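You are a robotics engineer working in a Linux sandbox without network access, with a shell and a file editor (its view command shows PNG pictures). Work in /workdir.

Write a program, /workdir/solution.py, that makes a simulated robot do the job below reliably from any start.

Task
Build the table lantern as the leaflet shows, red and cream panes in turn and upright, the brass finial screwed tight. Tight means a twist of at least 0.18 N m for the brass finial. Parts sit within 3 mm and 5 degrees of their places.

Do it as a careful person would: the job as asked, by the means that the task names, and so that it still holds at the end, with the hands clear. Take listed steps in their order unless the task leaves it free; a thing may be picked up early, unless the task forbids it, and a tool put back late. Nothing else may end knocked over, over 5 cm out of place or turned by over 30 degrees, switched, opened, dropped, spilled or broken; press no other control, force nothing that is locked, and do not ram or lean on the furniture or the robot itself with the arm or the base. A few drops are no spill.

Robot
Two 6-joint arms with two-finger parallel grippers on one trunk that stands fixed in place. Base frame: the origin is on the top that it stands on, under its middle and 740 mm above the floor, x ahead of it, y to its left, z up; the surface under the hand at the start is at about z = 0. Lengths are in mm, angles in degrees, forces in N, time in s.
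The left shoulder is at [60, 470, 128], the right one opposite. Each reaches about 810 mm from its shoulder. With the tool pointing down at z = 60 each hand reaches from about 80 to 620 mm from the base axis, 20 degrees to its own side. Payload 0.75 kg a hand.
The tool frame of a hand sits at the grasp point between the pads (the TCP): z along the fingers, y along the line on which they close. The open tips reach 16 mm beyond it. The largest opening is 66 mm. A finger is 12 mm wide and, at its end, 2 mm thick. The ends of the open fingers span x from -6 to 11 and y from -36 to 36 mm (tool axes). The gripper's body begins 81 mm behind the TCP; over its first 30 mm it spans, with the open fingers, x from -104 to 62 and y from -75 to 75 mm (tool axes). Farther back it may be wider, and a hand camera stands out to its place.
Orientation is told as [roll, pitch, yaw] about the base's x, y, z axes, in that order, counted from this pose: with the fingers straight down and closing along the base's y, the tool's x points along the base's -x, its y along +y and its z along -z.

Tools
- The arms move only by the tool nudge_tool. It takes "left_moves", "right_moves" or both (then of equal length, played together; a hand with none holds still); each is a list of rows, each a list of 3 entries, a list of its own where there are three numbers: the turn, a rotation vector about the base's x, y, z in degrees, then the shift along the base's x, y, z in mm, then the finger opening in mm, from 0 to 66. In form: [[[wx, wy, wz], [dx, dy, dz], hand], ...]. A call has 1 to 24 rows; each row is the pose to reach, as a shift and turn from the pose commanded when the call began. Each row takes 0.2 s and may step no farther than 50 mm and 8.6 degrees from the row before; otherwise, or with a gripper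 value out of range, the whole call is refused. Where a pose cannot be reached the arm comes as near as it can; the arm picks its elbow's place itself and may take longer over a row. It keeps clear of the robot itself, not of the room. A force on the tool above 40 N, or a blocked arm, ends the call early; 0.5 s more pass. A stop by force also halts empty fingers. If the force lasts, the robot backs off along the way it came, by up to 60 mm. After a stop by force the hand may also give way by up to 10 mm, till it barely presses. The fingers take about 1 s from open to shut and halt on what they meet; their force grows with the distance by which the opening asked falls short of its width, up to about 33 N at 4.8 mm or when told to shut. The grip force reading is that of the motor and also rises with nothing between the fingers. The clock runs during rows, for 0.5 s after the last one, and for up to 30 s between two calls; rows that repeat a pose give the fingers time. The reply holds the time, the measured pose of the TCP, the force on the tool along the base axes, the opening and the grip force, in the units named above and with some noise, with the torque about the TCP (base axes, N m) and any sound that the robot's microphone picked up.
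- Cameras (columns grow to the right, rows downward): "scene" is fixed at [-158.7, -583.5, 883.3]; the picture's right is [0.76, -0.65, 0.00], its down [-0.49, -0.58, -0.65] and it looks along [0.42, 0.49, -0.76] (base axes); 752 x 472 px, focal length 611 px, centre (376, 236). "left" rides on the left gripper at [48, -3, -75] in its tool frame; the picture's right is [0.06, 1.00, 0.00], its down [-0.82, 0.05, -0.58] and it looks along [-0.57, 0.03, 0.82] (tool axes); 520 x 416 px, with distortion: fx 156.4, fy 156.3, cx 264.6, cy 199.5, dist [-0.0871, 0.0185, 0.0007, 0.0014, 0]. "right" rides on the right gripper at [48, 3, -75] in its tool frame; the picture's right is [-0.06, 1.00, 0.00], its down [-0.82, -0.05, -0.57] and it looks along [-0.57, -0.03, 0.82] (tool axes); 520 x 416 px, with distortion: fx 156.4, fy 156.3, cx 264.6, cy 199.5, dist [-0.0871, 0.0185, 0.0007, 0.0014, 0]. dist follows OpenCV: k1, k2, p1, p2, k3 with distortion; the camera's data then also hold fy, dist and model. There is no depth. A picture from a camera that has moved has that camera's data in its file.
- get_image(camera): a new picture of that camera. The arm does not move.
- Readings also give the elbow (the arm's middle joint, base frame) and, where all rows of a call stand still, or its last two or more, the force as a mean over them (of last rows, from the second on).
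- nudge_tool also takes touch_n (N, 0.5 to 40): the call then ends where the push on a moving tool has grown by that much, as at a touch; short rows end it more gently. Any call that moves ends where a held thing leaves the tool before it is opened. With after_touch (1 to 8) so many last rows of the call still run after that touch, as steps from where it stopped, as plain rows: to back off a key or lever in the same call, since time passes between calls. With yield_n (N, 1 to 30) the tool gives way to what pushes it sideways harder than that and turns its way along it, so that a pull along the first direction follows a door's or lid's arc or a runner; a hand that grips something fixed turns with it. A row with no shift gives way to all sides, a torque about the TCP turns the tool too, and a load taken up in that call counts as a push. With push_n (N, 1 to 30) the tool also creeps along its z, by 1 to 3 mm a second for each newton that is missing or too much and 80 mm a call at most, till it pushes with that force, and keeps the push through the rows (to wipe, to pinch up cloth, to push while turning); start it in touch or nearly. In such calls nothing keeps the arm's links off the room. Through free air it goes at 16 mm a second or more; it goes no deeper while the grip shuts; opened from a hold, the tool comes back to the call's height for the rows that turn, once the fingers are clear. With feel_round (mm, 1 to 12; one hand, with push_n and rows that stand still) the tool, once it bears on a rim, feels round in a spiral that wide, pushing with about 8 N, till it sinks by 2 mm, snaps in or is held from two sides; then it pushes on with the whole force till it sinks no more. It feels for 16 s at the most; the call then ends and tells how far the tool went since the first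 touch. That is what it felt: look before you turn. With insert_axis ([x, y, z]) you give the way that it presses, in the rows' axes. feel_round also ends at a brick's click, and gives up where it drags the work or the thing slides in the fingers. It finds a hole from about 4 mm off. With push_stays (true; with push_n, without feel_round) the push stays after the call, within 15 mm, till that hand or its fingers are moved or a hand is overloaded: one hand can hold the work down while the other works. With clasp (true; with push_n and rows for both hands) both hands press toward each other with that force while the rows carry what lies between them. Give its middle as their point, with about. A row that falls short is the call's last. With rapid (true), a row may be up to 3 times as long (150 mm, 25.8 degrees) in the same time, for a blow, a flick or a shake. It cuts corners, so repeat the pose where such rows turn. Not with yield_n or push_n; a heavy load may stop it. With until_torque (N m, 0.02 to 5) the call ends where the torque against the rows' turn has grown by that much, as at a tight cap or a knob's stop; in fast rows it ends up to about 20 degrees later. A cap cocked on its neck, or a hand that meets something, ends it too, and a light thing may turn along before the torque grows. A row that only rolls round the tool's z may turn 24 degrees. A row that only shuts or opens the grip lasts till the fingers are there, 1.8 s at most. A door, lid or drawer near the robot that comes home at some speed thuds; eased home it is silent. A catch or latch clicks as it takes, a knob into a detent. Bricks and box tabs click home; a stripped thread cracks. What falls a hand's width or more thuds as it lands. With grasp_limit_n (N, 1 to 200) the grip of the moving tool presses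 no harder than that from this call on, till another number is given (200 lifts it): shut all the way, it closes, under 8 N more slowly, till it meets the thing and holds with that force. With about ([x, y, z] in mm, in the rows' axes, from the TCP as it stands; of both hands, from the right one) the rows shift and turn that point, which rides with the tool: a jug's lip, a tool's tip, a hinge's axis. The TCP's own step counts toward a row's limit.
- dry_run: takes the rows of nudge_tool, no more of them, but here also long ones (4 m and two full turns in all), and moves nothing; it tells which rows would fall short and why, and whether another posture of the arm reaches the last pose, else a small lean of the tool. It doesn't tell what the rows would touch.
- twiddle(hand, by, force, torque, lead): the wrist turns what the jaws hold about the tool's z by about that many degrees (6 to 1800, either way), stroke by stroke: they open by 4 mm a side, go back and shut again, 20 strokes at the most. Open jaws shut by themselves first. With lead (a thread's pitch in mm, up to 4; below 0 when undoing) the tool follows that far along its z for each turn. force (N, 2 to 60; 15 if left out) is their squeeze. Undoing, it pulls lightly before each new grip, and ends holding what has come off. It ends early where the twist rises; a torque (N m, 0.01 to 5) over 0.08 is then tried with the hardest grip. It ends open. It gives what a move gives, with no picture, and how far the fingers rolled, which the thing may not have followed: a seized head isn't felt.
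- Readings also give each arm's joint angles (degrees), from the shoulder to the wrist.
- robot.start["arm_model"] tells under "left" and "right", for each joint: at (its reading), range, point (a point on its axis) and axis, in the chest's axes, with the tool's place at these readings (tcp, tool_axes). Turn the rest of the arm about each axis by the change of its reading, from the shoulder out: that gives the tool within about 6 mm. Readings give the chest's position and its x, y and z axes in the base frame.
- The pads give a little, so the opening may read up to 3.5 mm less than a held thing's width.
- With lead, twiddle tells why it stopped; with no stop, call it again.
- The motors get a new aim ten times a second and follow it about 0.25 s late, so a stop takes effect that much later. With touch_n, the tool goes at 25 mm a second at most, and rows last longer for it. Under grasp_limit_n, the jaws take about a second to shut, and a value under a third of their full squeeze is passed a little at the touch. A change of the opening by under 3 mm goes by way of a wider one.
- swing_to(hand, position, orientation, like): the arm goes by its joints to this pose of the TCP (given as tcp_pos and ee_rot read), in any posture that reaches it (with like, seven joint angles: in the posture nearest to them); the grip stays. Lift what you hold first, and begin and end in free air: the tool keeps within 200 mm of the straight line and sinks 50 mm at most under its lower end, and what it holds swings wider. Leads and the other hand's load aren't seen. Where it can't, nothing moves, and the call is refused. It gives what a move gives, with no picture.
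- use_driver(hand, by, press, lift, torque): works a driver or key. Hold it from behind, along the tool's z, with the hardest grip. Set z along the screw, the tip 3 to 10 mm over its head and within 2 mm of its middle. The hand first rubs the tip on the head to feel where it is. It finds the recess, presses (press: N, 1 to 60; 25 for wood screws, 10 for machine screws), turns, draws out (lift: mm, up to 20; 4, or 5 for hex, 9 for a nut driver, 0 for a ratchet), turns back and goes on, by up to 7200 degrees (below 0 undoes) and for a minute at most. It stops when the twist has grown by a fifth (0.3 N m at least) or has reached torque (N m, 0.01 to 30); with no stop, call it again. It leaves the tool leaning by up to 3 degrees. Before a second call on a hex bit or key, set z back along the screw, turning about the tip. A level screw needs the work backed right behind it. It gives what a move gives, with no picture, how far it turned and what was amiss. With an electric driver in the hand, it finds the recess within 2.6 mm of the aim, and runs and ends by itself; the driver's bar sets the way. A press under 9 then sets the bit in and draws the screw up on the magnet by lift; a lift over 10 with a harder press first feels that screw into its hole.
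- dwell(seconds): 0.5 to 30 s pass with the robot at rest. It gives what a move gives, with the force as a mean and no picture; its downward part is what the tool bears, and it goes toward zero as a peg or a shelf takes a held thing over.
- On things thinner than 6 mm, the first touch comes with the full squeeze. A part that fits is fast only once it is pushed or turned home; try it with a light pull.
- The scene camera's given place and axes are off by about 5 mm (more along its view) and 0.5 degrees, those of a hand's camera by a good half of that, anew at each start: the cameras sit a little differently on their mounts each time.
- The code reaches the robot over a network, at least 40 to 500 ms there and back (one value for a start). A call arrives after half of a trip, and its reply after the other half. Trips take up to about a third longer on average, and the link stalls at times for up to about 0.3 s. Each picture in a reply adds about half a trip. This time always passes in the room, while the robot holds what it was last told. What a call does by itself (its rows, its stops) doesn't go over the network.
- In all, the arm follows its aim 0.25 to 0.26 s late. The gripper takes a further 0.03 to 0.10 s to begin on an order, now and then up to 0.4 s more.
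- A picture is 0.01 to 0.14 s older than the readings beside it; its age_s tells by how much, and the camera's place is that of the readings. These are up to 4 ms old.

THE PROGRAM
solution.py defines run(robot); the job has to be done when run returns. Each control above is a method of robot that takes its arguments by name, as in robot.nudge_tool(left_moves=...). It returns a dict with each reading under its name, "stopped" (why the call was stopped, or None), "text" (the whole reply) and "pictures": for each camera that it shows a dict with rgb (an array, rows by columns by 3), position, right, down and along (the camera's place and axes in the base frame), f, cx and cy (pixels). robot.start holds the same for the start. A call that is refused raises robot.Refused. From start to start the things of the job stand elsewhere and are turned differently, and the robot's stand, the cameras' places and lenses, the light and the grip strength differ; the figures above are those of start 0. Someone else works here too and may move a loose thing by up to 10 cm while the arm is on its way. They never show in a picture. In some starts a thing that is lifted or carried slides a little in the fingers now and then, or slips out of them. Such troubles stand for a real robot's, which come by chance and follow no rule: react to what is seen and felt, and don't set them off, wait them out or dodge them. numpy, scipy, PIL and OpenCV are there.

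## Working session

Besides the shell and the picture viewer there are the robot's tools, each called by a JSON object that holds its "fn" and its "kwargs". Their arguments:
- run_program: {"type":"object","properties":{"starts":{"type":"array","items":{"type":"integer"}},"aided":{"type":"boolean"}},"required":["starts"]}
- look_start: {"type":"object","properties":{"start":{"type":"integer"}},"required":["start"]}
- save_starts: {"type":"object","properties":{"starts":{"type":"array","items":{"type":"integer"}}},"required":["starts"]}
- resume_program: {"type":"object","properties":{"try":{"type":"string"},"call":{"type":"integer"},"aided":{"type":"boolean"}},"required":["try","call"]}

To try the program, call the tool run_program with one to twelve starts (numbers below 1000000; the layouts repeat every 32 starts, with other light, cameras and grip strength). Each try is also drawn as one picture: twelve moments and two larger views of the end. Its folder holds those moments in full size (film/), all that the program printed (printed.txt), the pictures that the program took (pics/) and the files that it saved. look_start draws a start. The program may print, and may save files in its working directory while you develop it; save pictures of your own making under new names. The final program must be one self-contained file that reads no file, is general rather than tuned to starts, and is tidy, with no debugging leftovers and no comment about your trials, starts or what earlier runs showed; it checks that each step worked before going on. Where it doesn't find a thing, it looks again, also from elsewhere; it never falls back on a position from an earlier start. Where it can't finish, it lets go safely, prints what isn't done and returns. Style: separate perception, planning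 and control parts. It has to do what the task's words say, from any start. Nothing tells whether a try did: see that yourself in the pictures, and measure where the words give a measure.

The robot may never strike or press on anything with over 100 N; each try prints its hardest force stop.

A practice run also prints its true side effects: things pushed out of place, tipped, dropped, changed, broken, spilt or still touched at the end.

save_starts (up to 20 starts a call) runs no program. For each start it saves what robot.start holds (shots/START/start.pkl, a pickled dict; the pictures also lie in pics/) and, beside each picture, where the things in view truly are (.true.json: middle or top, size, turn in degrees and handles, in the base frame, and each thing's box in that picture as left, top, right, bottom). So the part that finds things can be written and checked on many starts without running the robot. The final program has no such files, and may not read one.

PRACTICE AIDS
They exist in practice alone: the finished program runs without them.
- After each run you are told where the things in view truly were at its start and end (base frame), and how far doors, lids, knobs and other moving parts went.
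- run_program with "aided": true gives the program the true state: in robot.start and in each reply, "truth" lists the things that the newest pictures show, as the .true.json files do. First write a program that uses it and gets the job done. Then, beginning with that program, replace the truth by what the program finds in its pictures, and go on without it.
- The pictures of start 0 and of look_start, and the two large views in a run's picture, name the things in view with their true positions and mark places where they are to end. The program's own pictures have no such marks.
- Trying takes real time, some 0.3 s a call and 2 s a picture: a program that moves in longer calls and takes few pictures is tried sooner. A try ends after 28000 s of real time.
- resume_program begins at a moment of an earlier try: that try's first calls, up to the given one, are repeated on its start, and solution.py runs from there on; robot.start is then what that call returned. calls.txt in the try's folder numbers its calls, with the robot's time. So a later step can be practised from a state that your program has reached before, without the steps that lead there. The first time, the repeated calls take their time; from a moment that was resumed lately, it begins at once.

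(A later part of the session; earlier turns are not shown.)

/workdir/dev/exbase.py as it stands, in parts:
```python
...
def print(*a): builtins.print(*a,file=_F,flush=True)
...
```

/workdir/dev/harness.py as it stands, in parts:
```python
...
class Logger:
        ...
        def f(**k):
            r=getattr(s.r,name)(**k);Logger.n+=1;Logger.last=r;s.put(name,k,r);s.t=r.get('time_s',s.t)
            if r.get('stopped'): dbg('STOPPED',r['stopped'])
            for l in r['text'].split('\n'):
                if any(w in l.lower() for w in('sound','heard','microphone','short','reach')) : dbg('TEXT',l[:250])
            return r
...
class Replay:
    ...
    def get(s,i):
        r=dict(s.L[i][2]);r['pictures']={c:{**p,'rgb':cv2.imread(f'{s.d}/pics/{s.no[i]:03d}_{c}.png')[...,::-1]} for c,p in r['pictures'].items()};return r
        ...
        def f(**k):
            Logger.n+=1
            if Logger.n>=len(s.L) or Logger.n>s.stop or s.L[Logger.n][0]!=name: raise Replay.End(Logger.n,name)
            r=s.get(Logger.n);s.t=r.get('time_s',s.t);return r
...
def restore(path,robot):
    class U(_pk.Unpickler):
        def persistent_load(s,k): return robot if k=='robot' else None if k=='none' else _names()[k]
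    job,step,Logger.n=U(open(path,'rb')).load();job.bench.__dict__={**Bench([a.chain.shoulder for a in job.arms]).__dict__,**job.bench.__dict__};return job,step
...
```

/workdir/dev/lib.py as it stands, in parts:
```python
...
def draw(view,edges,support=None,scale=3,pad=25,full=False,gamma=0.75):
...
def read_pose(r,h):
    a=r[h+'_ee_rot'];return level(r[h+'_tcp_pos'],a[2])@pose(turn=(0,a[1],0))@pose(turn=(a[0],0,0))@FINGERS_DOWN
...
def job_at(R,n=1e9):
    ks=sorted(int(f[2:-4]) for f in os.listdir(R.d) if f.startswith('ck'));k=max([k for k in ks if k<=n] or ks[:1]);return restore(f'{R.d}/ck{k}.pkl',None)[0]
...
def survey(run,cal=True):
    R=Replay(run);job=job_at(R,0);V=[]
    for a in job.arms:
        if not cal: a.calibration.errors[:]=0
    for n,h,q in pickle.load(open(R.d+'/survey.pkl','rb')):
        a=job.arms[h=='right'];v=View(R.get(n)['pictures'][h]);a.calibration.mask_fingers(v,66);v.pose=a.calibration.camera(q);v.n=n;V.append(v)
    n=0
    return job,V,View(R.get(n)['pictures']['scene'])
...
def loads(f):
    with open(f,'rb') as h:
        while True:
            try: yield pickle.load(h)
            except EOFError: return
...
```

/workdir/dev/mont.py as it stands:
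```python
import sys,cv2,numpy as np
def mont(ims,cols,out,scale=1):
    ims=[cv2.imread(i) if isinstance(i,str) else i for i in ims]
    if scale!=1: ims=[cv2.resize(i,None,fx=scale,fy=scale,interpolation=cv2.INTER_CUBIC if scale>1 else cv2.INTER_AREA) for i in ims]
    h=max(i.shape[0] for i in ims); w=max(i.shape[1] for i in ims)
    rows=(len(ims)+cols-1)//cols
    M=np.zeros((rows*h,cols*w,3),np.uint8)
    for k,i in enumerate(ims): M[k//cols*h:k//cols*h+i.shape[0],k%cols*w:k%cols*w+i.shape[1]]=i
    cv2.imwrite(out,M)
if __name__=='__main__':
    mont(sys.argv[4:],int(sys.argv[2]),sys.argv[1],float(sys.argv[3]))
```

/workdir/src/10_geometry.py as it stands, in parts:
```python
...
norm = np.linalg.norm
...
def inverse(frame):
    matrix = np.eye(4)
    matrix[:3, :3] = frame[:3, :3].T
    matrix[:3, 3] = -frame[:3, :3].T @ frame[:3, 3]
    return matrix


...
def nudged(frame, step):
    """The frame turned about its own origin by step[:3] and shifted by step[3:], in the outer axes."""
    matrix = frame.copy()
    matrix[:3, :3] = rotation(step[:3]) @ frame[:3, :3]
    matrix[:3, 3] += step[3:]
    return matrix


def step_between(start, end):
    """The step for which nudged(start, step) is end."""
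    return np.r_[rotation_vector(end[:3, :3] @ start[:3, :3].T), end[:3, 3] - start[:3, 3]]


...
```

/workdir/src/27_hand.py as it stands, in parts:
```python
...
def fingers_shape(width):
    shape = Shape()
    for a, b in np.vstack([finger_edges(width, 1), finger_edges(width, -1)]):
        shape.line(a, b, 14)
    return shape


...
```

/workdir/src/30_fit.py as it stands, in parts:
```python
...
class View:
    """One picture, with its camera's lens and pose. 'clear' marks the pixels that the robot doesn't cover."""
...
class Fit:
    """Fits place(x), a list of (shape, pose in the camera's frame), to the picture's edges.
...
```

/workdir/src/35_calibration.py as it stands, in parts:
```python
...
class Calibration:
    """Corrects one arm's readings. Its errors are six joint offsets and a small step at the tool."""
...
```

```bash
cd /workdir; grep -n "GRASP\|TROUBLE\|SHIFT\|stood" runs/023_start166/out.txt | head -40; cat dev/show.py; cat dev/lib.py; cat dev/end.py
```

```text
94:#86 t189 SHIFT base [210.  10.] left 0.93 0.0
104:#98 t216 GRASP base [ 0.19 -0.32 -0.35 -0.11 -0.32  0.29] width 0.0
105:#99 t218 TROUBLE the base is not where it was
114:#108 t240 SHIFT base [210.  10.] left 0.93 0.0
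122:#118 t262 GRASP base [ 0.01 -0.01 -0.15  0.99  0.24  1.15] width 0.0
123:#119 t264 TROUBLE the base is not where it was
132:#128 t285 SHIFT base [210.  10.] left 0.93 0.0
139:#137 t306 GRASP base [ 0.11 -0.29  0.07  0.3   0.05 -0.67] width 43.0
141:#138 t307 TROUBLE the left arm stopped short: stopped in row 4 (left hand): the held thing left the tool; the commanded pose is now the measured one
150:#151 t334 SHIFT base [210.  10.] left 0.93 0.0
157:#160 t355 GRASP base [ 0.02 -0.31  0.01 -0.35 -0.38  0.64] width 0.0
158:#161 t356 TROUBLE the base is not where it was
167:#170 t377 SHIFT base [210.  10.] left 0.93 0.0
174:#179 t398 GRASP base [ 0.14 -0.64  0.04 -0.1   0.08 -1.16] width 43.0
177:#182 t404 TROUBLE the left arm stopped short: stopped in row 13 (left hand): the held thing left the tool; the commanded pose is now the measured one
186:#195 t430 SHIFT base [210.  10.] right 0.74 0.0
192:#201 t443 GRASP base [ 0.1   0.07  0.16 -0.05  0.12 -0.2 ] width 43.0
196:#207 t454 stood [-0.53  0.38  0.27 -1.26 -3.1   1.2 ]
205:#218 t474 GRASP candle [-0.12 -0.2   0.15  0.09 -0.53  0.71] width 34.2
235:#243 t517 GRASP shade [0.13 0.28 0.29 0.01 0.78 0.02] width 50.0
272:#270 t569 GRASP post [ 0.22 -0.02  0.14  0.3   0.51  0.23] width 13.4
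314:#299 t617 GRASP post [ 0.04 -0.09 -0.06  0.38 -0.57 -0.46] width 13.7
352:#323 t654 GRASP post [-0.   -0.09 -0.11  0.61  0.57  1.27] width 13.4
393:#352 t701 GRASP post [ 0.04  0.01  0.08  0.16  0.39 -0.62] width 13.7
437:#384 t754 GRASP post [0.19 0.25 0.28 0.35 0.06 0.57] width 13.7
476:#410 t796 GRASP post [-0.04  0.39  0.42  0.31 -0.38  0.54] width 13.7
518:#442 t852 GRASP pane [ 0.31 -0.06  0.49 -0.16  0.43 -0.08] width 3.8
558:#468 t894 GRASP pane [ 0.01 -0.1   0.3   0.19 -0.51  0.63] width 3.8
598:#494 t935 GRASP pane [ 0.36 -0.04 -0.1   0.26  0.79  0.05] width 3.8
661:#538 t1009 GRASP pane [ 0.15  0.23  0.14 -0.35 -0.51  1.13] width 3.8
703:#567 t1056 GRASP pane [ 0.06  0.24 -0.   -0.15  0.62  0.46] width 3.8
741:#593 t1098 GRASP pane [ 0.07  0.   -0.32  0.37  0.25  1.11] width 3.8
784:#629 t1162 GRASP crown frame [ 0.03  0.13  0.04  0.28 -0.66  0.65] width 14.9
818:#666 t1224 GRASP roof [ 0.25 -0.16  0.26  0.05 -0.1  -0.57] width 29.4
846:#694 t1270 GRASP finial [-0.06  0.36  0.09  0.48 -0.73  1.27] width 24.4
"""show.py run n1 n2r n3f n4h: pictures with the fits made on them (r raw, f full, h first fit only)"""
from lib import *
run=sys.argv[1];R=Replay(run);F=[]
with open(R.d+'/fits.pkl','rb') as f:
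    while True:
        try: F.append(pickle.load(f))
        except EOFError: break
ims=[];ns=[a for a in sys.argv[2:] if a[0]!='-'];size=int(next((a[2:] for a in sys.argv if a[:2]=='-s'),620))
for a in ns:
    n=int(a.rstrip('rfh'));p=next(iter(R.get(n)['pictures'].values()));v=View(p);fs=[f for f in F if f[0]==n][:1 if 'h' in a else None]
    P=np.vstack([f[1] for f in fs]+[np.zeros((0,2))]);S=np.concatenate([f[2] for f in fs]+[[]])
    if 'r' in a and len(P): P=np.array([P.min(0),P.max(0)]);S=[0,0]
    im=draw(v,P,S,size,full='f' in a).copy();cv2.putText(im,a,(5,18),0,.6,(0,255,255),2);ims.append(im)
mont(ims,min(len(ims),1900//max(i.shape[1] for i in ims)),'/workdir/v/a.png')
import os
os.environ['OPENBLAS_NUM_THREADS']='1'
import glob,pickle,sys,json,time
for _f in sorted(glob.glob('/workdir/src/*.py')): exec(compile(open(_f).read(),_f,'exec'))
sys.path.insert(0,'/workdir/dev')
from mont import mont
np.set_printoptions(precision=2,suppress=True,linewidth=200)
def draw(view,edges,support=None,scale=3,pad=25,full=False,gamma=0.75):
    im=(255*(view.rgb/255)**gamma).astype('u1')[...,::-1]
    P=edges.pixels if hasattr(edges,'pixels') else edges
    if full or len(P)==0: lo=np.zeros(2,int);hi=np.array(im.shape[1::-1])
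    else: lo=np.maximum(P.min(0)-pad,0).astype(int);hi=(P.max(0)+pad).astype(int)
    im=im[lo[1]:hi[1],lo[0]:hi[0]]
    if scale>20: scale=scale/max(im.shape[:2])
    im=cv2.resize(im,None,fx=scale,fy=scale,interpolation=cv2.INTER_CUBIC)
    for i,p in enumerate(P):
        c=(0,255,0) if support is None or support[i]>0.3 else (255,80,255)
        cv2.circle(im,tuple(np.rint(((p-lo+.5)*scale-.5)*16).astype(int)),16,c,-1,cv2.LINE_AA,4)
    return im
def read_pose(r,h):
    a=r[h+'_ee_rot'];return level(r[h+'_tcp_pos'],a[2])@pose(turn=(0,a[1],0))@pose(turn=(a[0],0,0))@FINGERS_DOWN
def expics(run):
    L=pickle.load(open(f'/workdir/runs/{run}/log.pkl','rb'));out=[]
    for n,a,r,c in L:
        if 'left_tcp_pos' in r: last=r
        if n=='get_image': out.append((a['camera'],r['pictures'][a['camera']],last))
    return out
def calib(make,p0,free,items,reach=(3,2,1.5,1.5),sp=3.):
    """items: [view,frame]; joint fit of geometry and poses"""
    p=dict(p0)
    for rc in reach:
        H=np.eye(len(free))/sp**2*0.1;g=np.zeros(len(free));sh=make(**p);alt=[make(**{**p,k:p[k]+.02}) for k in free]
        for it in items:
            v,T=it[:2]
            f=Fit(v,lambda x:[(sh,T@pose(x[3:],x[:3]))],[10]*3+[20]*3,reaches=(rc,rc));it[1]=T=f.bodies[0][1]
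            e=f.edges;gap,cl=e.search(rc);eye=inverse(T)[:3,3]
            if any(len(a.samples(eye))!=len(e.kept) for a in alt): continue
            A=np.column_stack([((v.project(carry(T,a.samples(eye)[e.kept,:3]))-e.pixels)*e.normals).sum(1)/.02 for a in alt])
            B=np.column_stack([e.moved([(sh,T@pose(x[3:],x[:3]))])/.02 for x in np.eye(6)*.02])
            w=np.sqrt(cl/(1+(gap/(rc/2))**2)**1.5);A=A*w[:,None];B=B*w[:,None];y=gap*w
            P=B@np.linalg.inv(B.T@B+np.eye(6)*1e-3)@B.T;A=A-P@A;H+=A.T@A;g+=A.T@y
        d=np.linalg.solve(H,g)
        for k,x in zip(free,d): p[k]+=x
    print({k:(round(float(p[k]),2),round(float(s),2)) for k,s in zip(free,np.sqrt(np.diag(np.linalg.inv(H))))})
    return p
exec(open('/workdir/dev/harness.py').read())
def shots(run,name=None):
    R=Replay(run);out=[]
    for n,i,h,P,clear,W,tool in pickle.load(open(R.d+'/shots.pkl','rb')):
        if name in(None,n):
            v=View(R.get(i)['pictures'][h]);v.pose=P;v.clear=clear;v.tool=tool;v.name=n;v.n=i;out.append((v,W))
    return out
def crop(v,W,r,top,size=320,gamma=.7):
    P=v.project(carry(inverse(v.pose)@W,np.vstack([hexagon(r,top[0]),hexagon(r,top[1])])));c=(P.min(0)+P.max(0))/2;s=(P.max(0)-P.min(0)).max()+16
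    k=size/s;return cv2.warpAffine((255*(v.rgb/255)**gamma).astype('u1')[...,::-1],np.array([[-k,0,size/2+k*c[0]],[0,-k,size/2+k*c[1]]]),(size,size),flags=cv2.INTER_CUBIC)
if os.path.exists('/workdir/v/a.png'): os.remove('/workdir/v/a.png')
def cr(R,n,x0,y0,x1,y1,h=520):
    p=next(iter(R.get(n)['pictures'].values()))['rgb'];im=(255*(p/255)**.7).astype('u1')[y0:y1,x0:x1,::-1];k=h/(y1-y0);return cv2.resize(im,None,fx=k,fy=k,interpolation=cv2.INTER_CUBIC)
def job_at(R,n=1e9):
    ks=sorted(int(f[2:-4]) for f in os.listdir(R.d) if f.startswith('ck'));k=max([k for k in ks if k<=n] or ks[:1]);return restore(f'{R.d}/ck{k}.pkl',None)[0]
def view_at(R,job,n):
    h,p=next(iter(R.get(n)['pictures'].items()));v=View(p);a=job.arms[h=='right']
    a._read(next(l[2] for l in R.L[n::-1] if 'left_width' in l[2]));return a._place(v)
def survey(run,cal=True):
    R=Replay(run);job=job_at(R,0);V=[]
    for a in job.arms:
        if not cal: a.calibration.errors[:]=0
    for n,h,q in pickle.load(open(R.d+'/survey.pkl','rb')):
        a=job.arms[h=='right'];v=View(R.get(n)['pictures'][h]);a.calibration.mask_fingers(v,66);v.pose=a.calibration.camera(q);v.n=n;V.append(v)
    n=0
    return job,V,View(R.get(n)['pictures']['scene'])
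KN={k.name:k for k in list(globals().values()) if isinstance(k,Kind)}
class Holder: pass
def noted(run):
    """(n, view, bench, held thing) for each look"""
    R=Replay(run);job=job_at(R,0)
    with open(R.d+'/views.pkl','rb') as f:
        while True:
            try: n,P,clear,T=pickle.load(f)
            except EOFError: return
            def view(n=n,P=P,clear=clear):
                v=View(next(iter(R.get(n)['pictures'].values())));v.pose=P;v.clear=np.unpackbits(clear).reshape(v.clear.shape)>0;return v
            b=Bench([a.chain.shoulder for a in job.arms]);held=None
            for k,F,h in T:
                t=Thing(KN[k],F);b.things.append(t)
                if h: held=t;t.holder=Holder();t.holder.frame=P@inverse(job.arms[h=='right'].calibration.mount);t.seat=inverse(t.holder.frame)@F
            yield n,view,b,held
def loads(f):
    with open(f,'rb') as h:
        while True:
            try: yield pickle.load(h)
            except EOFError: return
_RC={}
def moment(run,n):
    """job and view as they stood when picture n was taken"""
    if run not in _RC: _RC.clear();_RC[run]=Replay(run),{v[0]:v for v in loads(f'/workdir/runs/{run}/views.pkl')}
    R,V=_RC[run];cks=sorted(int(f[2:-4]) for f in os.listdir(R.d) if f.startswith('ck'))
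    job,_=restore(f'{R.d}/ck{max([c for c in cks if c<=n] or cks[:1])}.pkl',R);Logger.n=n
    _,p,clear,things=V[n];view=View(next(iter(R.get(n)['pictures'].values())));view.pose=p;view.clear=np.unpackbits(clear).reshape(view.clear.shape)>0
    last=next(R.L[i][2] for i in range(n,-1,-1) if 'left_tcp_pos' in R.L[i][2])
    for a in job.arms: a._read(last);a.cargo=None
    B=job.bench;base=B.one(BASE)
    for t,(name,f,hand) in zip(B.things,things):
        if t.kind in(BASE,POST_RACK,PANE_RACK): t.holder,t.seat=None,f
    for t,(name,f,hand) in zip(B.things,things):
        h=job.arms[hand=='right'] if hand else None if t is base else base if norm((f-base.frame)[:2,3])<80 and f[2,3]>5 else t.holder if t.kind in SLIM else None
        t.holder,t.seat=h,(inverse(h.frame)@f if h else f)
        if hand: h.cargo=t
    return job,view,R.L[n][2].get('truth')
from lib import *
for d in sorted(r for p in sys.argv[1:] for r in glob.glob(f'runs/{p}*')):
    L=[l[2].get('truth') or [] for l in loads(d+'/log.pkl')]
    R=[T for T in L if any(x['name']=='crown frame' and abs(x['centre'][2]-144)<2 for x in T) or any('roof' in x['name'] and abs(x['centre'][2]-141)<2 for x in T)]
    if not R: continue
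    f=[x for x in R[-1] if 'finial' in x['name'] or 'roof' in x['name']];c=np.mean([x['centre'] for x in f],0);yaw=f[0]['yaw'];P={}
    for T in R:
        for x in T:
            v=np.subtract(x['centre'],c)
            if norm(v[:2])<80 and ('pane' in x['name'] or 'post' in x['name']): P[round((heading(v)-yaw)/30)%12]=x
    c=np.mean([x['centre'] for k,x in P.items() if k%2==0],0) if sum(k%2==0 for k in P)==6 else c;o=[]
    for k,x in sorted(P.items()):
        v=carry(level(yaw=-yaw-30*k),np.subtract(x['centre'],c))
        if k%2: o.append(f"{x['name'][0]}{v[0]-60.6:+.1f},{v[1]:+.1f} t{x['tilt']}")
    print(d[5:],' | '.join(o))
```

```bash
cd /workdir; sed -n 88,104p runs/023_start166/calls.txt | cut -c1-160; cat > dev/t.py <<'E'
from lib import *
R=Replay('023_start166')
for n in list(range(89,100))+list(range(134,140))+list(range(196,204)):
    name,a,r=R.L[n][:3]
    if 'left_tcp_pos' in r:
        h='left' if n<190 else 'right'
        print(n,name,r[h+'_tcp_pos'],r[h+'_ee_rot'],r[h+'_ft_force'],r[h+'_width'],r[h+'_grasp_force'])
    else: print(n,name)
job=job_at(R,0)
for a in job.arms: print(a.calibration.errors)
E
cd dev; python t.py; cat ../src/35_calibration.py ../src/27_hand.py
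```

```text
88 197.2 s nudge_tool
89 200.9 s nudge_tool
90 204.3 s nudge_tool
91 204.4 s get_image
92 207.2 s nudge_tool
93 207.3 s get_image
94 209.3 s nudge_tool
95 211.2 s nudge_tool
96 213.1 s nudge_tool
97 214.9 s nudge_tool
98 216.5 s nudge_tool
99 218.2 s nudge_tool
100 223.2 s nudge_tool
101 223.3 s get_image
102 226.7 s nudge_tool
103 226.8 s get_image
104 231.5 s nudge_tool
89 nudge_tool [303.8, 26.8, 244.4] [-0.8, -3.9, -44.8] [-6.4, 10.9, -5.7] 65.9 0.0
90 nudge_tool [304.8, 10.1, 76.6] [-0.5, -2.4, -46.1] [-3.4, 6.1, -1.6] 65.9 0.1
91 get_image
92 nudge_tool [305.0, 9.9, 49.4] [-0.4, -2.3, -45.4] [2.9, -4.8, 0.1] 65.9 0.1
93 get_image
94 nudge_tool [304.2, 11.6, 47.9] [-0.2, -2.0, -45.3] [-3.4, 6.4, -1.5] 65.9 0.1
95 nudge_tool [305.5, 9.1, 50.2] [-0.5, -2.6, -45.3] [-0.4, -0.8, -0.9] 65.9 0.0
96 nudge_tool [305.0, 11.9, 45.8] [-0.1, -1.7, -45.3] [-2.8, 4.5, -2.7] 65.9 0.1
97 nudge_tool [305.1, 11.0, 47.5] [-0.2, -2.0, -45.7] [2.2, -3.7, -0.3] 65.9 0.0
98 nudge_tool [304.0, 10.1, 49.6] [-0.2, -2.1, -45.4] [1.9, -4.0, 0.2] 0.0 25.9
99 nudge_tool [304.2, 10.5, 50.5] [-0.2, -2.0, -45.3] [-3.9, 6.3, -2.1] 65.9 0.0
134 nudge_tool [305.6, 9.7, 49.5] [-0.4, -2.3, -45.3] [0.1, -0.2, -1.0] 65.9 0.0
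135 get_image
136 nudge_tool [305.2, 10.6, 46.7] [-0.3, -2.0, -45.3] [-0.4, -1.9, 0.0] 65.9 0.1
137 nudge_tool [304.0, 10.2, 46.8] [-0.4, -1.9, -44.8] [1.8, -5.7, 2.2] 43.0 33.0
138 nudge_tool [304.7, 7.0, 72.8] [-1.3, -4.2, -44.7] [2.0, -4.4, 1.4] 0.0 25.0
139 nudge_tool [303.5, 8.8, 63.0] [-0.9, -3.1, -44.7] [-2.3, 4.6, 0.3] 0.0 25.1
196 nudge_tool [282.0, 13.8, 68.0] [0.5, 2.5, 50.9] [-3.1, -6.6, -2.7] 65.9 0.0
197 get_image
198 nudge_tool [283.1, 15.4, 45.8] [0.6, 1.9, 50.9] [-4.2, -8.1, -0.6] 65.9 0.0
199 get_image
200 nudge_tool [282.9, 16.0, 40.8] [0.6, 2.1, 50.9] [2.2, 3.4, 0.5] 65.9 0.1
201 nudge_tool [282.6, 15.6, 40.9] [0.6, 2.2, 50.8] [-0.9, -1.4, 0.0] 43.0 33.8
202 nudge_tool [280.7, 13.2, 43.3] [0.6, 3.1, 51.0] [6.5, 15.3, -8.6] 43.0 32.6
203 get_image
[-0.89  0.72 -0.17 -0.17  1.86 -2.53  0.36 -0.1   0.01 -1.14 -0.87  0.75]
[-0.82 -0.03  0.07  1.07 -1.81  0.12 -0.12 -0.26 -0.    0.26 -0.05  0.08]


# ======================================================================================
# Perception: where a hand and its camera truly are
# ======================================================================================

class Calibration:
    """Corrects one arm's readings. Its errors are six joint offsets and a small step at the tool."""

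    SPREAD = np.array([0.8, 0.8, 0.8, 2, 2, 3.5, 0.25, 0.25, 0.25, 0.8, 0.6, 1.2])
    MOUNT_SPREAD = np.array([0.3, 0.3, 0.3, 3, 3, 3])
    SIGHTING_NOISE = np.diag([0.12, 0.12, 0.12, 0.25, 0.25, 0.25]) ** 2

    def __init__(self, chain, view, rigging, width):
        self.chain, self.errors, self.sightings = chain, np.zeros(12), []
        fingers = fingers_shape(width)
        starts = np.c_[np.zeros((9, 3)), np.vstack([np.zeros(3), 3 * np.eye(3), -3 * np.eye(3), 7 * Z, -7 * Z])]
        fits = [Fit(view, lambda x: [(fingers, inverse(nudged(rigging, x)))], self.MOUNT_SPREAD, start,
                    reaches=(14, 10, 6, 3, 2)) for start in starts]
        self.mount = nudged(rigging, max(fits, key=lambda fit: fit.quality).x)

    def tool(self, joints, errors=None):
        errors = self.errors if errors is None else errors
        return self.chain.forward(joints + errors[:6]) @ pose(errors[9:], errors[6:9])

    def camera(self, joints):
        return self.tool(joints) @ self.mount

    def joints(self, tool):
        return self.chain.solve(tool @ inverse(pose(self.errors[9:], self.errors[6:9]))) - self.errors[:6]

    def mask_fingers(self, view, width):
        covered = np.zeros(view.clear.shape, np.uint8)
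        for side in (1, -1):
            front, tip, back = view.project(carry(inverse(self.mount), finger_edges(width, side)[:3]))
            knuckle = front[0] + 0.2 * (front[1] - front[0])
            border = view.centre[0] + side * 400
            corners = [front[0], *tip, *back, (back[1][0], 600), (border, 600), (border, knuckle[1]), knuckle]
            cv2.fillPoly(covered, [np.rint(corners).astype(np.int32)], 1)
        view.clear &= cv2.dilate(covered, np.ones((7, 7))) == 0

    def learn(self, joints, seen, covariance):
        """Takes in a sighting, in the camera's frame, of a thing that stands level on the table.

        Sightings are grouped; a new group begins where the thing has plainly been moved.
        """
        weight = np.linalg.inv(np.linalg.cholesky(covariance + self.SIGHTING_NOISE))
        last = [self.tool(group[-1][0]) @ group[-1][1] for group in self.sightings[-1:]]
        if not last or norm((self.camera(joints) @ seen - last[0])[:2, 3]) > 25:
            self.sightings.append([])
        self.sightings[-1].append((joints, self.mount @ seen, weight))
        for _ in range(2):
            information, pull = np.diag(self.SPREAD ** -2), -self.errors * self.SPREAD ** -2
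            for group in self.sightings:
                slopes, gaps = self._equations(group)
                information, pull = information + slopes.T @ slopes, pull - slopes.T @ gaps
            self.errors = self.errors + np.linalg.solve(information, pull)

    def _equations(self, group):
        """Linear equations for the errors, with the thing's own unknown place taken out."""
        frames = [self.tool(joints) @ seen for joints, seen, _ in group]
        place = level(frames[-1][:3, 3] * (1, 1, 0), yaw_of(frames[-1]))
        rows = []
        for frame, (joints, seen, weight) in zip(frames, group):
            slopes = [step_between(np.eye(4), inverse(frame) @ self.tool(joints, self.errors + 0.1 * e) @ seen) / 0.1
                      for e in np.eye(12)]
            gap = step_between(np.eye(4), inverse(place) @ frame)
            rows.append(weight @ np.column_stack([*slopes, gap, np.eye(6)[:, 2:5]]))
        rows, trust = np.array(rows), np.ones(len(rows))
        for _ in range(2):
            own, free = np.split((rows * trust[:, None, None]).reshape(-1, 16), [13], axis=1)
            own = own - free @ np.linalg.lstsq(free, own, rcond=None)[0]
            slopes, gaps = own[:, :12], own[:, 12]
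            rest = gaps - slopes @ np.linalg.solve(slopes.T @ slopes + np.diag(self.SPREAD ** -2), slopes.T @ gaps)
            trust = (1 + (rest.reshape(-1, 6) ** 2).sum(1) / 15) ** -0.5
        return slopes, gaps
# Edges of one finger in the tool frame, with y counted outward from its pad: front, tip, back, window.
FINGER_EDGES = np.array([[(9.27, 3.38, 12.21), (19.82, 26.44, -40.84)], [(9.17, -0.1, 15.0), (1.48, -0.1, 15.21)],
                         [(-2.84, 0.45, 10.21), (-26.44, 6.97, -54.81)], [(8.18, 4.53, -30.59), (11.16, 6.39, -46.7)],
                         [(18.54, 7.44, -56.24), (5.98, 7.27, -56.32)]])


def finger_edges(width, side):
    return (FINGER_EDGES + width / 2 * Y) * (1, side, 1)


def fingers_shape(width):
    shape = Shape()
    for a, b in np.vstack([finger_edges(width, 1), finger_edges(width, -1)]):
        shape.line(a, b, 14)
    return shape


@functools.cache
def hand_skin(opening):
    """Points on the gripper in the tool frame, each with the room that it needs round it."""
    points = []
    for z in range(15, -70, -6):
        back, front = max(1.5 - 0.8 * (15 - z), -3 - 0.36 * (10 - z)), 9.2 + 0.2 * (15 - z)
        for y in (opening / 2, opening / 2 + 2 + 0.43 * min(15 - z, 58)):
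            across = np.linspace(back, front, 2 + int((front - back) / 10))
            points += [(x, side * y, z, 0.06 * (15 - z)) for x in across for side in (1, -1)]
    for low, high in (((-104, -75, -111), (62, 75, -81)), ((-125, -40, -160), (45, 40, -95)),
                      ((30, -24, -110), (80, 24, -64))):
        axes = [np.linspace(a, b, 2 + int((b - a) / step)) for a, b, step in zip(low, high, (17, 17, 35))]
        points += [(x, y, z, 8) for x in axes[0] for y in axes[1] for z in axes[2]]
    return np.array(points, float)
```

```bash
cd /workdir/dev; python show.py 023_start166 91f 93f 199f -s620
```

```text
(no output)
```

View /workdir/v/a.png

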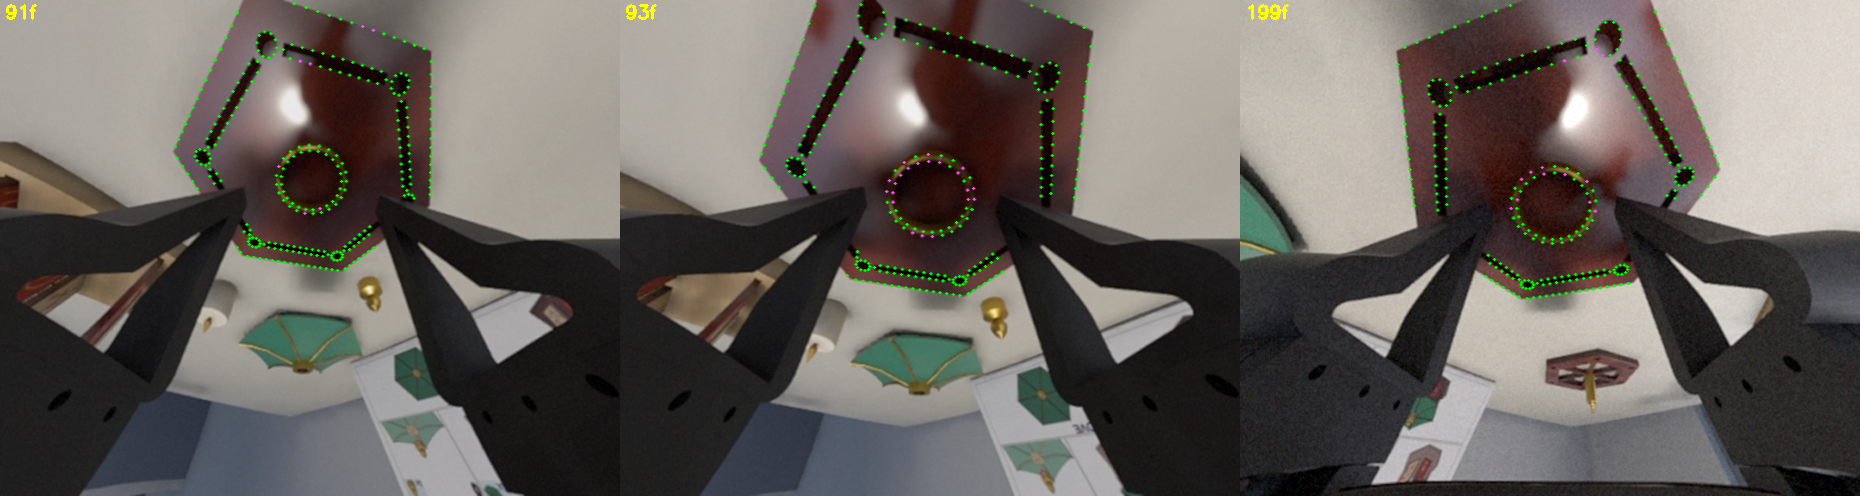

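```bash
cd /workdir; cat > dev/t.py <<'E'
from lib import *
for d in sorted(glob.glob('/workdir/runs/02[123]*')):
    run=os.path.basename(d)
    try:
        ks=sorted(int(f[2:-4]) for f in os.listdir(d) if f.startswith('ck'));job=restore(f'{d}/ck{ks[0]}.pkl',None)[0]
    except Exception as e: print(run,e);continue
    print(run,*[step_between(a.rigging,a.mount).round(1) for a in job.arms])
E
cd dev; python t.py
```

```text
Traceback (most recent call last):
  File "/workdir/dev/t.py", line 7, in <module>
    print(run,*[step_between(a.rigging,a.mount).round(1) for a in job.arms])
                                       ^^^^^^^
AttributeError: 'Arm' object has no attribute 'mount'
```

```bash
cd /workdir; sed -i 's/a.mount/a.calibration.mount/' dev/t.py; cd dev; python t.py
```

```text
021_start123 [-0.1 -0.1 -0.1  2.4  0.9 -2.2] [-0.  -0.1  0.   4.6  5.  -3.7]
021_start129 [ 0.1 -0.1 -0.1 -2.3 -0.5  1.4] [ 0.1 -0.1 -0.2 -1.1  0.1  1.2]
021_start130 [ 0.1 -0.1 -0.1 -6.7 -0.7  1. ] [-0.1  0.1 -0.  -0.3  0.7  1.5]
021_start131 [ 0.1  0.  -0.2  1.1  0.5 -1.3] [ -0.3   0.   -0.3   5.9  -0.4 -10.2]
021_start132 [ 0.1 -0.1 -0.2  0.8  1.8 -3.1] [ 0.1 -0.2 -0.  -2.6 -0.6  6.2]
021_start133 [-0.1  0.   0.  -0.6 -1.1  1.5] [-0.3  0.1  0.   0.3  0.5 -2. ]
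021_start134 [-0.5  0.   0.4  4.3 -0.  -0.3] [-0.1 -0.2  0.  -1.8  3.  -1. ]
021_start135 [-0.  -0.1  0.1 -2.1  0.3  1.1] [-0.  -0.  -0.3  0.1  2.3 -2.6]
021_start136 [ 0.2 -0.2 -0.2  0.3 -1.   2.9] [ 0.1 -0.   0.  -1.1  2.5  3.5]
021_start137 [ 0.   0.1  0.1  1.5  0.5 -1.3] [-0.2 -0.1  0.3 -5.7 -3.1  2.2]
022_start138 [-0.1 -0.   0.1 -1.2  1.   3.6] [-0.1 -0.1  0.1  4.6 -0.3 -3.3]
022_start139 [-0.1  0.   0.  -0.7  0.6  3.4] [ 0.1  0.1 -0.1 -1.3  3.  -1.6]
022_start140 [-0.1 -0.2 -0.   2.5  1.1 -4.8] [-0.1  0.1 -0.1  0.9  2.2 -3.1]
022_start141 [ 0.  -0.2 -0.   2.4  2.3  1. ] [ 0.2  0.   0.  -3.2 -0.4  1.7]
022_start142 [ 0.1  0.  -0.1 -4.6 -1.5  3.4] [ 0.   0.1 -0.1 -2.2 -2.  -4.6]
022_start143 [ 0.   0.  -0.  -2.8  0.3  1.4] [-0.  -0.2 -0.1 -0.7 -0.1 -1. ]
022_start144 [ 0.  -0.1 -0.3  2.4  0.4 -2.7] [-0.1  0.2 -0.1  0.1  1.  -4.6]
022_start145 [ 0.1  0.1 -0.1 -0.6 -1.7  2.3] [ 0.  -0.1 -0.1  1.1  4.2 -1.5]
022_start146 [ 0.  -0.1  0.  -0.1  0.1  3. ] [-0.1 -0.  -0.2  3.9 -1.1 -5.4]
022_start147 [-0.1 -0.1 -0.   1.6  0.1 -4.6] [ 0.2  0.  -0.3 -1.1  3.   0.3]
023_start145 [ 0.1  0.1 -0.1 -0.6 -1.7  2.3] [ 0.  -0.1 -0.1  1.1  4.2 -1.5]
023_start148 [ 0.3 -0.1 -0.2 -1.8  2.4  4.1] [-0.   0.1 -0.1 -1.3  0.7 -2.9]
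023_start149 [ 0.3 -0.1 -0.2  5.1 -0.6 -0.4] [-0.1 -0.2 -0.  -3.2 -0.6  2.9]
023_start150 [ 0.  -0.2 -0.  -0.7 -2.6 -0.5] [-0.2 -0.   0.1 -4.5  0.5  2.2]
023_start151 [ 0.1 -0.1 -0.1 -3.2 -1.8 -1.4] [-0.1 -0.2 -0.1 -0.7  0.2 -0.2]
023_start152 [ 0.3 -0.  -0.2  1.   2.8  4. ] [ 0.2 -0.1 -0.1 -3.2  5.3  3.4]
023_start153 [-0.3  0.1  0.1 -3.3  1.  -1.3] [-0.4 -0.   0.3 -0.5 -1.8 -1.8]
023_start154 [-0.  -0.1 -0.  -1.8 -2.  -3.5] [-0.   0.1  0.1 -0.5 -2.8 -2.6]
023_start165 [-0.1  0.1  0.   3.6 -1.5 -2.2] [ 0.  -0.  -0.1  1.5 -0.5 -4.3]
023_start166 [-0.7  0.1  0.1 -5.6  3.   0.1] [ 0.2 -0.1 -0.4 -0.5  2.3  1.2]
```

```bash
cd /workdir; cat src/30_fit.py; cat > dev/t.py <<'E'
from lib import *
run='023_start166'
R=Replay(run);job=job_at(R,0);a=job.arms[0];ims=[]
def fitm(view,rigging,width=66):
    fingers = fingers_shape(width)
    starts = np.c_[np.zeros((9, 3)), np.vstack([np.zeros(3), 3 * np.eye(3), -3 * np.eye(3), 7 * Z, -7 * Z])]
    fits = [Fit(view, lambda x: [(fingers, inverse(nudged(rigging, x)))], Calibration.MOUNT_SPREAD, start,reaches=(14, 10, 6, 3, 2)) for start in starts]
    return max(fits,key=lambda f:f.quality)
for n in [0]+[n for n,h,q in pickle.load(open(R.d+'/survey.pkl','rb')) if h=='left']+[42,44,47]:
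    v=View(R.get(n)['pictures']['left']);f=fitm(v,a.rigging);print(n,f.x,round(f.quality,2))
    if len(ims)<2: ims.append(draw(v,f.edges,None,900))
mont(ims,2,'/workdir/v/a.png')
E
cd dev; python t.py
```

```text
# ======================================================================================
# Perception: pictures and the fitting of models to their edges
# ======================================================================================

class View:
    """One picture, with its camera's lens and pose. 'clear' marks the pixels that the robot doesn't cover."""

    def __init__(self, picture):
        self.rgb = picture["rgb"]  #DBG
        self.smooth = cv2.GaussianBlur(np.asarray(picture["rgb"], np.float32), (0, 0), 0.6)
        self.focal = np.array([picture["f"], picture.get("fy", picture["f"])], float)
        self.centre = np.array([picture["cx"], picture["cy"]], float)
        self.dist = np.array(picture.get("dist", np.zeros(5)), float)
        u, _, vt = np.linalg.svd(np.column_stack([picture["right"], picture["down"], picture["along"]]))
        self.pose = level(picture["position"])
        self.pose[:3, :3] = u @ vt
        self.clear = np.zeros(self.smooth.shape[:2], bool)
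        self.clear[3:-3, 3:-3] = True

    def project(self, points):
        """Pixels of points given in the camera's frame."""
        depth = np.maximum(points[..., 2], 0.25 * np.hypot(points[..., 0], points[..., 1]) + 1e-6)
        x, y = points[..., 0] / depth, points[..., 1] / depth
        k1, k2, p1, p2, k3 = self.dist
        r2 = x * x + y * y
        gain = 1 + r2 * (k1 + r2 * (k2 + r2 * k3))
        u = x * gain + 2 * p1 * x * y + p2 * (r2 + 2 * x * x)
        v = y * gain + 2 * p2 * x * y + p1 * (r2 + 2 * y * y)
        return np.stack([u, v], -1) * self.focal + self.centre

    def rays(self, pixels):
        """Directions in the camera's frame through these pixels."""
        flat = ((np.asarray(pixels, float) - self.centre) / self.focal).reshape(-1, 1, 2)
        ideal = cv2.undistortPointsIter(flat, np.eye(3), self.dist, None, None, (cv2.TERM_CRITERIA_COUNT, 30, 0))
        return unit(np.c_[ideal[:, 0], np.ones(len(ideal))])

    def shows(self, pixels):
        rows = np.clip(np.rint(pixels[..., 1]), 0, self.clear.shape[0] - 1).astype(int)
        columns = np.clip(np.rint(pixels[..., 0]), 0, self.clear.shape[1] - 1).astype(int)
        return self.clear[rows, columns]

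    def colours(self, pixels, image=None):
        """The smoothed picture, or another image of its size, at a 2-d array of pixels."""
        return cv2.remap(self.smooth if image is None else image, pixels.astype(np.float32), None,
                         cv2.INTER_LINEAR, borderMode=cv2.BORDER_REPLICATE)


class Edges:
    """The visible edge samples of some (shape, pose in the camera's frame) pairs."""

    def __init__(self, view, bodies, screens=()):
        self.view = view
        rows, owners = [], []
        for index, (shape, frame) in enumerate(bodies):
            own = shape.samples(inverse(frame)[:3, 3])
            rows.append(np.c_[own[:, :3], carry(frame, own[:, :3]), own[:, 3:6] @ frame[:3, :3].T, own[:, 6]])
            owners.append(np.full(len(own), index))
        rows, owners = np.vstack(rows), np.concatenate(owners)
        pixels = view.project(rows[:, 3:6])
        keep = view.shows(pixels) & (rows[:, 5] > 5)
        for shape, frame in [*bodies, *screens]:
            back = inverse(frame)
            keep[keep] = ~shape.hides(back[:3, 3], carry(back, rows[keep, 3:6]))
        rows = rows[keep]
        self.kept = keep  #DBG
        self.owners, self.pixels = owners[keep], pixels[keep]
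        self.local, self.points, self.shades = rows[:, :3], rows[:, 3:6], rows[:, 9]
        stretches = (view.project(rows[:, 3:6] + 0.02 * rows[:, 6:9]) - self.pixels) / 0.02
        self.tangents, self.weights = unit(stretches), np.minimum(norm(stretches, axis=1) / 1.5, 1)
        self.normals = np.c_[-self.tangents[:, 1], self.tangents[:, 0]]

    def __len__(self):
        return len(self.pixels)

    def moved(self, bodies):
        """How far each sample goes along its normal when the bodies take these poses."""
        frames = np.array([frame for _, frame in bodies])[self.owners]
        points = np.einsum("nij,nj->ni", frames[:, :3, :3], self.local) + frames[:, :3, 3]
        return ((self.view.project(points) - self.pixels) * self.normals).sum(1)

    def search(self, reach):
        """For each sample, the distance to the likeliest edge along its normal and that edge's clarity (0 to 1)."""
        offsets = np.arange(-reach - 1.5, reach + 1.6, 0.5)
        track = self.pixels[:, None] + offsets[None, :, None] * self.normals[:, None]
        profile = sum(self.view.colours(track + k * self.tangents[:, None]) for k in (-1, 0, 1)) / 3
        change = profile[:, 2:] - profile[:, :-2]
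        size = norm(change, axis=2)
        contrast = size / (2.5 + 0.05 * profile[:, 1:-1].mean(2))
        contrast[change.sum(2) * self.shades[:, None] < 0] = 0
        before, middle, after = size[:, :-2], size[:, 1:-1], size[:, 2:]
        squared = contrast[:, 1:-1] ** 2
        clarity = np.where((middle >= before) & (middle > after) & (squared > 0.5), squared / (squared + 4), 0)
        offsets = offsets[2:-2]
        best = (clarity * np.exp(-(offsets / reach) ** 2)).argmax(1)
        at = np.arange(len(best)), best
        curve = np.minimum(before[at] - 2 * middle[at] + after[at], -1e-6)
        return offsets[best] + np.clip(0.25 * (before[at] - after[at]) / curve, -0.25, 0.25), clarity[at]


class Fit:
    """Fits place(x), a list of (shape, pose in the camera's frame), to the picture's edges.

    x is expected near zero, with the given spread (standard deviations, or a covariance).
    """

    def __init__(self, view, place, spread, start=None, screens=(), reaches=(5, 3, 2, 1.5)):
        spread = np.asarray(spread, float)
        prior = np.diag(spread ** -2.0) if spread.ndim == 1 else np.linalg.inv(spread)
        self.x = np.zeros(len(spread)) if start is None else np.array(start, float)
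        self.information = np.zeros_like(prior)
        for reach in reaches:
            edges = Edges(view, place(self.x), screens)
            if len(edges) < 6:
                break
            self._improve(edges, place, prior, reach)
        self.bodies = place(self.x)
        self.edges = Edges(view, self.bodies, screens)
        self.support = np.zeros(0)
        if len(self.edges):
            gap, clarity = self.edges.search(2)
            self.support = clarity * np.exp(-(gap / 1.2) ** 2)
        self.total, self.extent = float(self.support @ self.edges.weights), float(self.edges.weights.sum())
        self.quality = self.total / max(self.extent, 20)
        self.covariance = np.linalg.inv(self.information + prior)

    def _improve(self, edges, place, prior, reach):
        gap, clarity = edges.search(reach)
        slopes = np.column_stack([edges.moved(place(self.x + 0.02 * e)) / 0.02 for e in np.eye(len(self.x))])
        step = np.zeros(len(self.x))
        for scale in np.geomspace(reach, max(0.25 * reach, 0.6), 5):
            weight = edges.weights * clarity / (1 + ((gap - slopes @ step) / scale) ** 2) ** 1.5
            self.information = slopes.T @ (slopes * weight[:, None])
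            step = np.linalg.solve(self.information + prior, slopes.T @ (weight * gap) - prior @ self.x)
        self.x = self.x + step


@functools.lru_cache(maxsize=2)
def edge_maps(view):
    """Edge clarity for eight directions of the normal, spread out a little."""
    gx = cv2.Sobel(view.smooth, cv2.CV_32F, 1, 0, scale=0.125)
    gy = cv2.Sobel(view.smooth, cv2.CV_32F, 0, 1, scale=0.125)
    xx, yy, xy = (gx * gx).sum(2), (gy * gy).sum(2), (gx * gy).sum(2)
    squared = (xx + yy) / (2.5 + 0.05 * view.smooth.mean(2)) ** 2
    maps = []
    for angle in np.arange(8) * np.pi / 8:
        c, s = float(np.cos(angle)), float(np.sin(angle))
        share = (c * c * xx + 2 * c * s * xy + s * s * yy) / (xx + yy + 1e-6)
        maps.append(cv2.GaussianBlur(squared / (squared + 8) * (share * share) ** 2, (0, 0), 1.5) * view.clear)
    return np.array(maps)


def best_shift(maps, edges, span):
    """The shift in pixels, up to span, that lays most samples on edges of their direction, and the mean score."""
    if len(edges) < 6:
        return np.zeros(2), 0.0
    direction = np.rint(np.arctan2(edges.normals[:, 1], edges.normals[:, 0]) * 8 / np.pi).astype(int) % 8
    score = np.zeros((2 * span + 1, 2 * span + 1), np.float32)
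    for d, (u, v) in zip(direction, np.rint(edges.pixels).astype(int)):
        top, left = max(span - v, 0), max(span - u, 0)
        window = maps[d, v - span + top:v + span + 1, u - span + left:u + span + 1]
        score[top:top + window.shape[0], left:left + window.shape[1]] += window
    row, column = np.unravel_index(score.argmax(), score.shape)
    return np.array([column - span, row - span], float), float(score.max() / max(len(edges), 20))


def placed(group, frame):
    return [(shape, frame @ seat) for shape, seat in group]


def fit_group(view, group, frame, spread, screens=(), reaches=(5, 3, 2, 1.5), start=None):
    """The Fit of (shape, seat) pairs that move together about a frame, with that frame as it is found.

    Frames are in the base's axes here, and spread is about the frame's own.
    """
    back = inverse(view.pose)
    fit = Fit(view, lambda x: placed(group, back @ frame @ pose(x[3:], x[:3])), spread, start,
              placed(screens, back), reaches)
    fit.frame = frame @ pose(fit.x[3:], fit.x[:3])
    return fit


def seek(view, group, guesses, spread, span, screens=(), keep=3):
    """The best fit_group within span pixels of any of some rough frames."""
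    maps, back = edge_maps(view), inverse(view.pose)
    ranked = []
    for guess in guesses:
        edges = Edges(view, placed(group, back @ guess), placed(screens, back))
        shift, score = best_shift(maps, edges, span)
        if shift.any():
            middle = edges.points.mean(0)
            ray = view.pose[:3, :3] @ view.rays([view.project(middle) + shift])[0]
            before = view.pose[:3, :3] @ middle
            guess = level(ray * before[2] / min(ray[2], -0.1) - before) @ guess
        ranked.append((score, guess))
    ranked.sort(key=lambda entry: -entry[0])
    starts = [guesses[0]] + [guess for _, guess in ranked[:keep]]
    return max((fit_group(view, group, guess, spread, screens, (5, 4, 3, 2, 1.5)) for guess in starts),
               key=lambda fit: fit.quality)
0 [-0.75  0.05  0.1  -5.63  2.96  0.04] 0.43
7 [-0.03 -0.1   0.21 -4.1   0.56 -1.15] 0.4
9 [ 0.5   0.21 -0.25 -5.97  2.07  0.45] 0.51
11 [-0.26  0.11 -0.18 -7.11  2.06  5.16] 0.84
13 [-0.26  0.09 -0.19 -7.1   2.04  5.17] 0.84
15 [-0.42  0.09 -0.03 -6.6   2.39  3.19] 0.54
17 [-0.61  0.15  0.04 -6.48  2.6   2.48] 0.52
42 [ 0.33 -0.08 -0.4  -5.22  1.02 -0.35] 0.46
44 [-0.24  0.12 -0.15 -7.13  2.18  5.13] 0.81
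47 [-0.57  0.02  0.41 -4.91  1.67  5.22] 0.45
```

View /workdir/v/a.png

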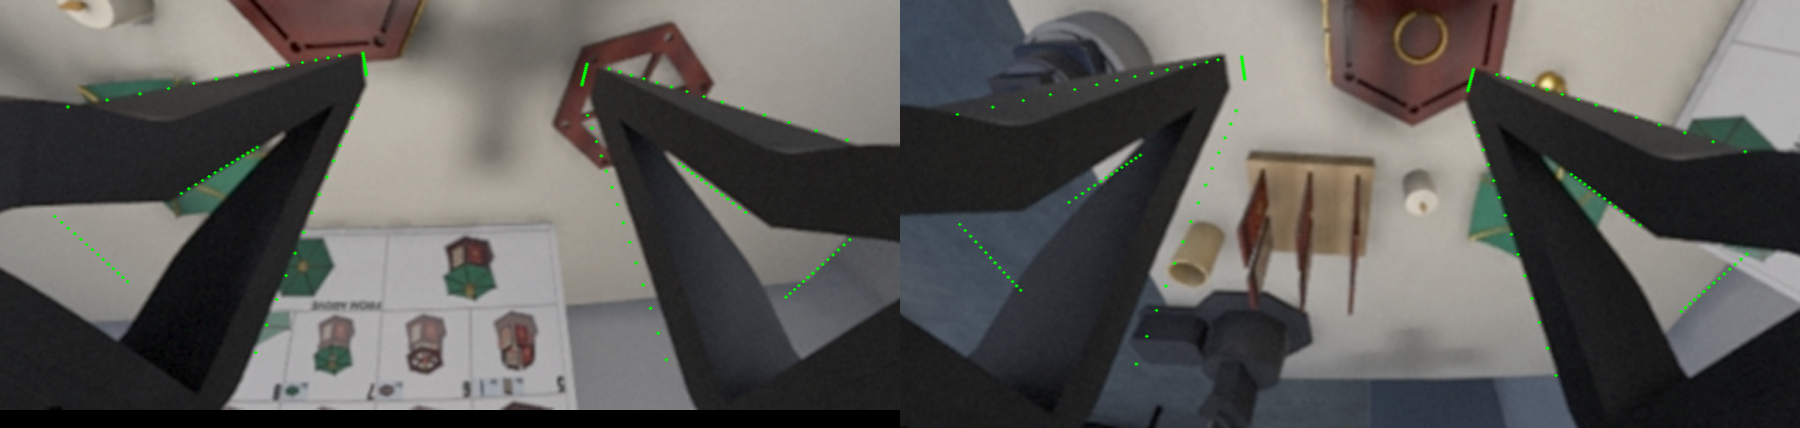

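```bash
cd /workdir; cat > dev/t.py <<'E'
from lib import *
def fitm(view,rigging,starts,width=66):
    fingers = fingers_shape(width)
    fits = [Fit(view, lambda x: [(fingers, inverse(nudged(rigging, x)))], Calibration.MOUNT_SPREAD, np.r_[0,0,0,start],reaches=(14, 10, 6, 3, 2)) for start in starts]
    b=max(fits,key=lambda f:f.quality)
    return b,sum(norm(f.x-b.x)<0.7 for f in fits)
old=np.vstack([np.zeros(3), 3 * np.eye(3), -3 * np.eye(3), 7 * Z, -7 * Z])
new=list(itertools.product((-8,-4,0,4,8),(-4,0,4),(-8,-4,0,4,8)))
S=[(f.split('/')[-2],lambda f=f:pickle.load(open(f,'rb'))) for f in sorted(glob.glob('/workdir/shots/*/start.pkl'))]
seen=set()
for d in sorted(glob.glob('/workdir/runs/0[12]*')):
    k=d.split('start')[1]
    if k in seen or not os.path.exists(d+'/ck0.pkl') and not os.path.exists(d+'/survey.pkl'): continue
    seen.add(k);S.append((os.path.basename(d),lambda d=d:next(loads(d+'/log.pkl'))[2]))
print(len(S));out=[]
for name,get in S:
    try:
        s=get() if not name.startswith('0') or '_' not in name else Replay(name).get(0)
    except Exception as e: print(name,e);continue
    for h in('left','right'):
        v=View(s['pictures'][h]);rig=inverse(read_pose(s,h))@v.pose
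        t=time.time();f,c=fitm(v,rig,new,s[h+'_width']);t=time.time()-t;g,_=fitm(v,rig,old,s[h+'_width'])
        out.append([f.quality,c,t,*f.x])
        if norm(f.x-g.x)>.7 or f.quality<.72 or c<4: print(name,h,f.x.round(1),round(f.quality,2),c,'old',g.x.round(1),round(g.quality,2))
out=np.array(out);print(out.mean(0),out.std(0),out.min(0),out.max(0),sep='\n')
E
cd dev; time python t.py
```

```text
102
023_start166 left [-0.3  0.1 -0.2 -7.1  2.1  5.2] 0.83 12 old [-0.7  0.1  0.1 -5.6  3.   0.1] 0.42
[ 0.87 27.99  0.76 -0.   -0.01 -0.06 -0.09  0.28 -0.26]
[0.03 6.48 0.15 0.15 0.12 0.15 2.44 1.73 3.01]
[  0.76   9.     0.58  -0.45  -0.27  -0.45  -7.13  -4.08 -10.29]
[ 0.91 43.    1.23  0.45  0.31  0.41  5.94  5.33  6.3 ]
real	3m0.636s
user	3m0.054s
sys	0m0.290s
```

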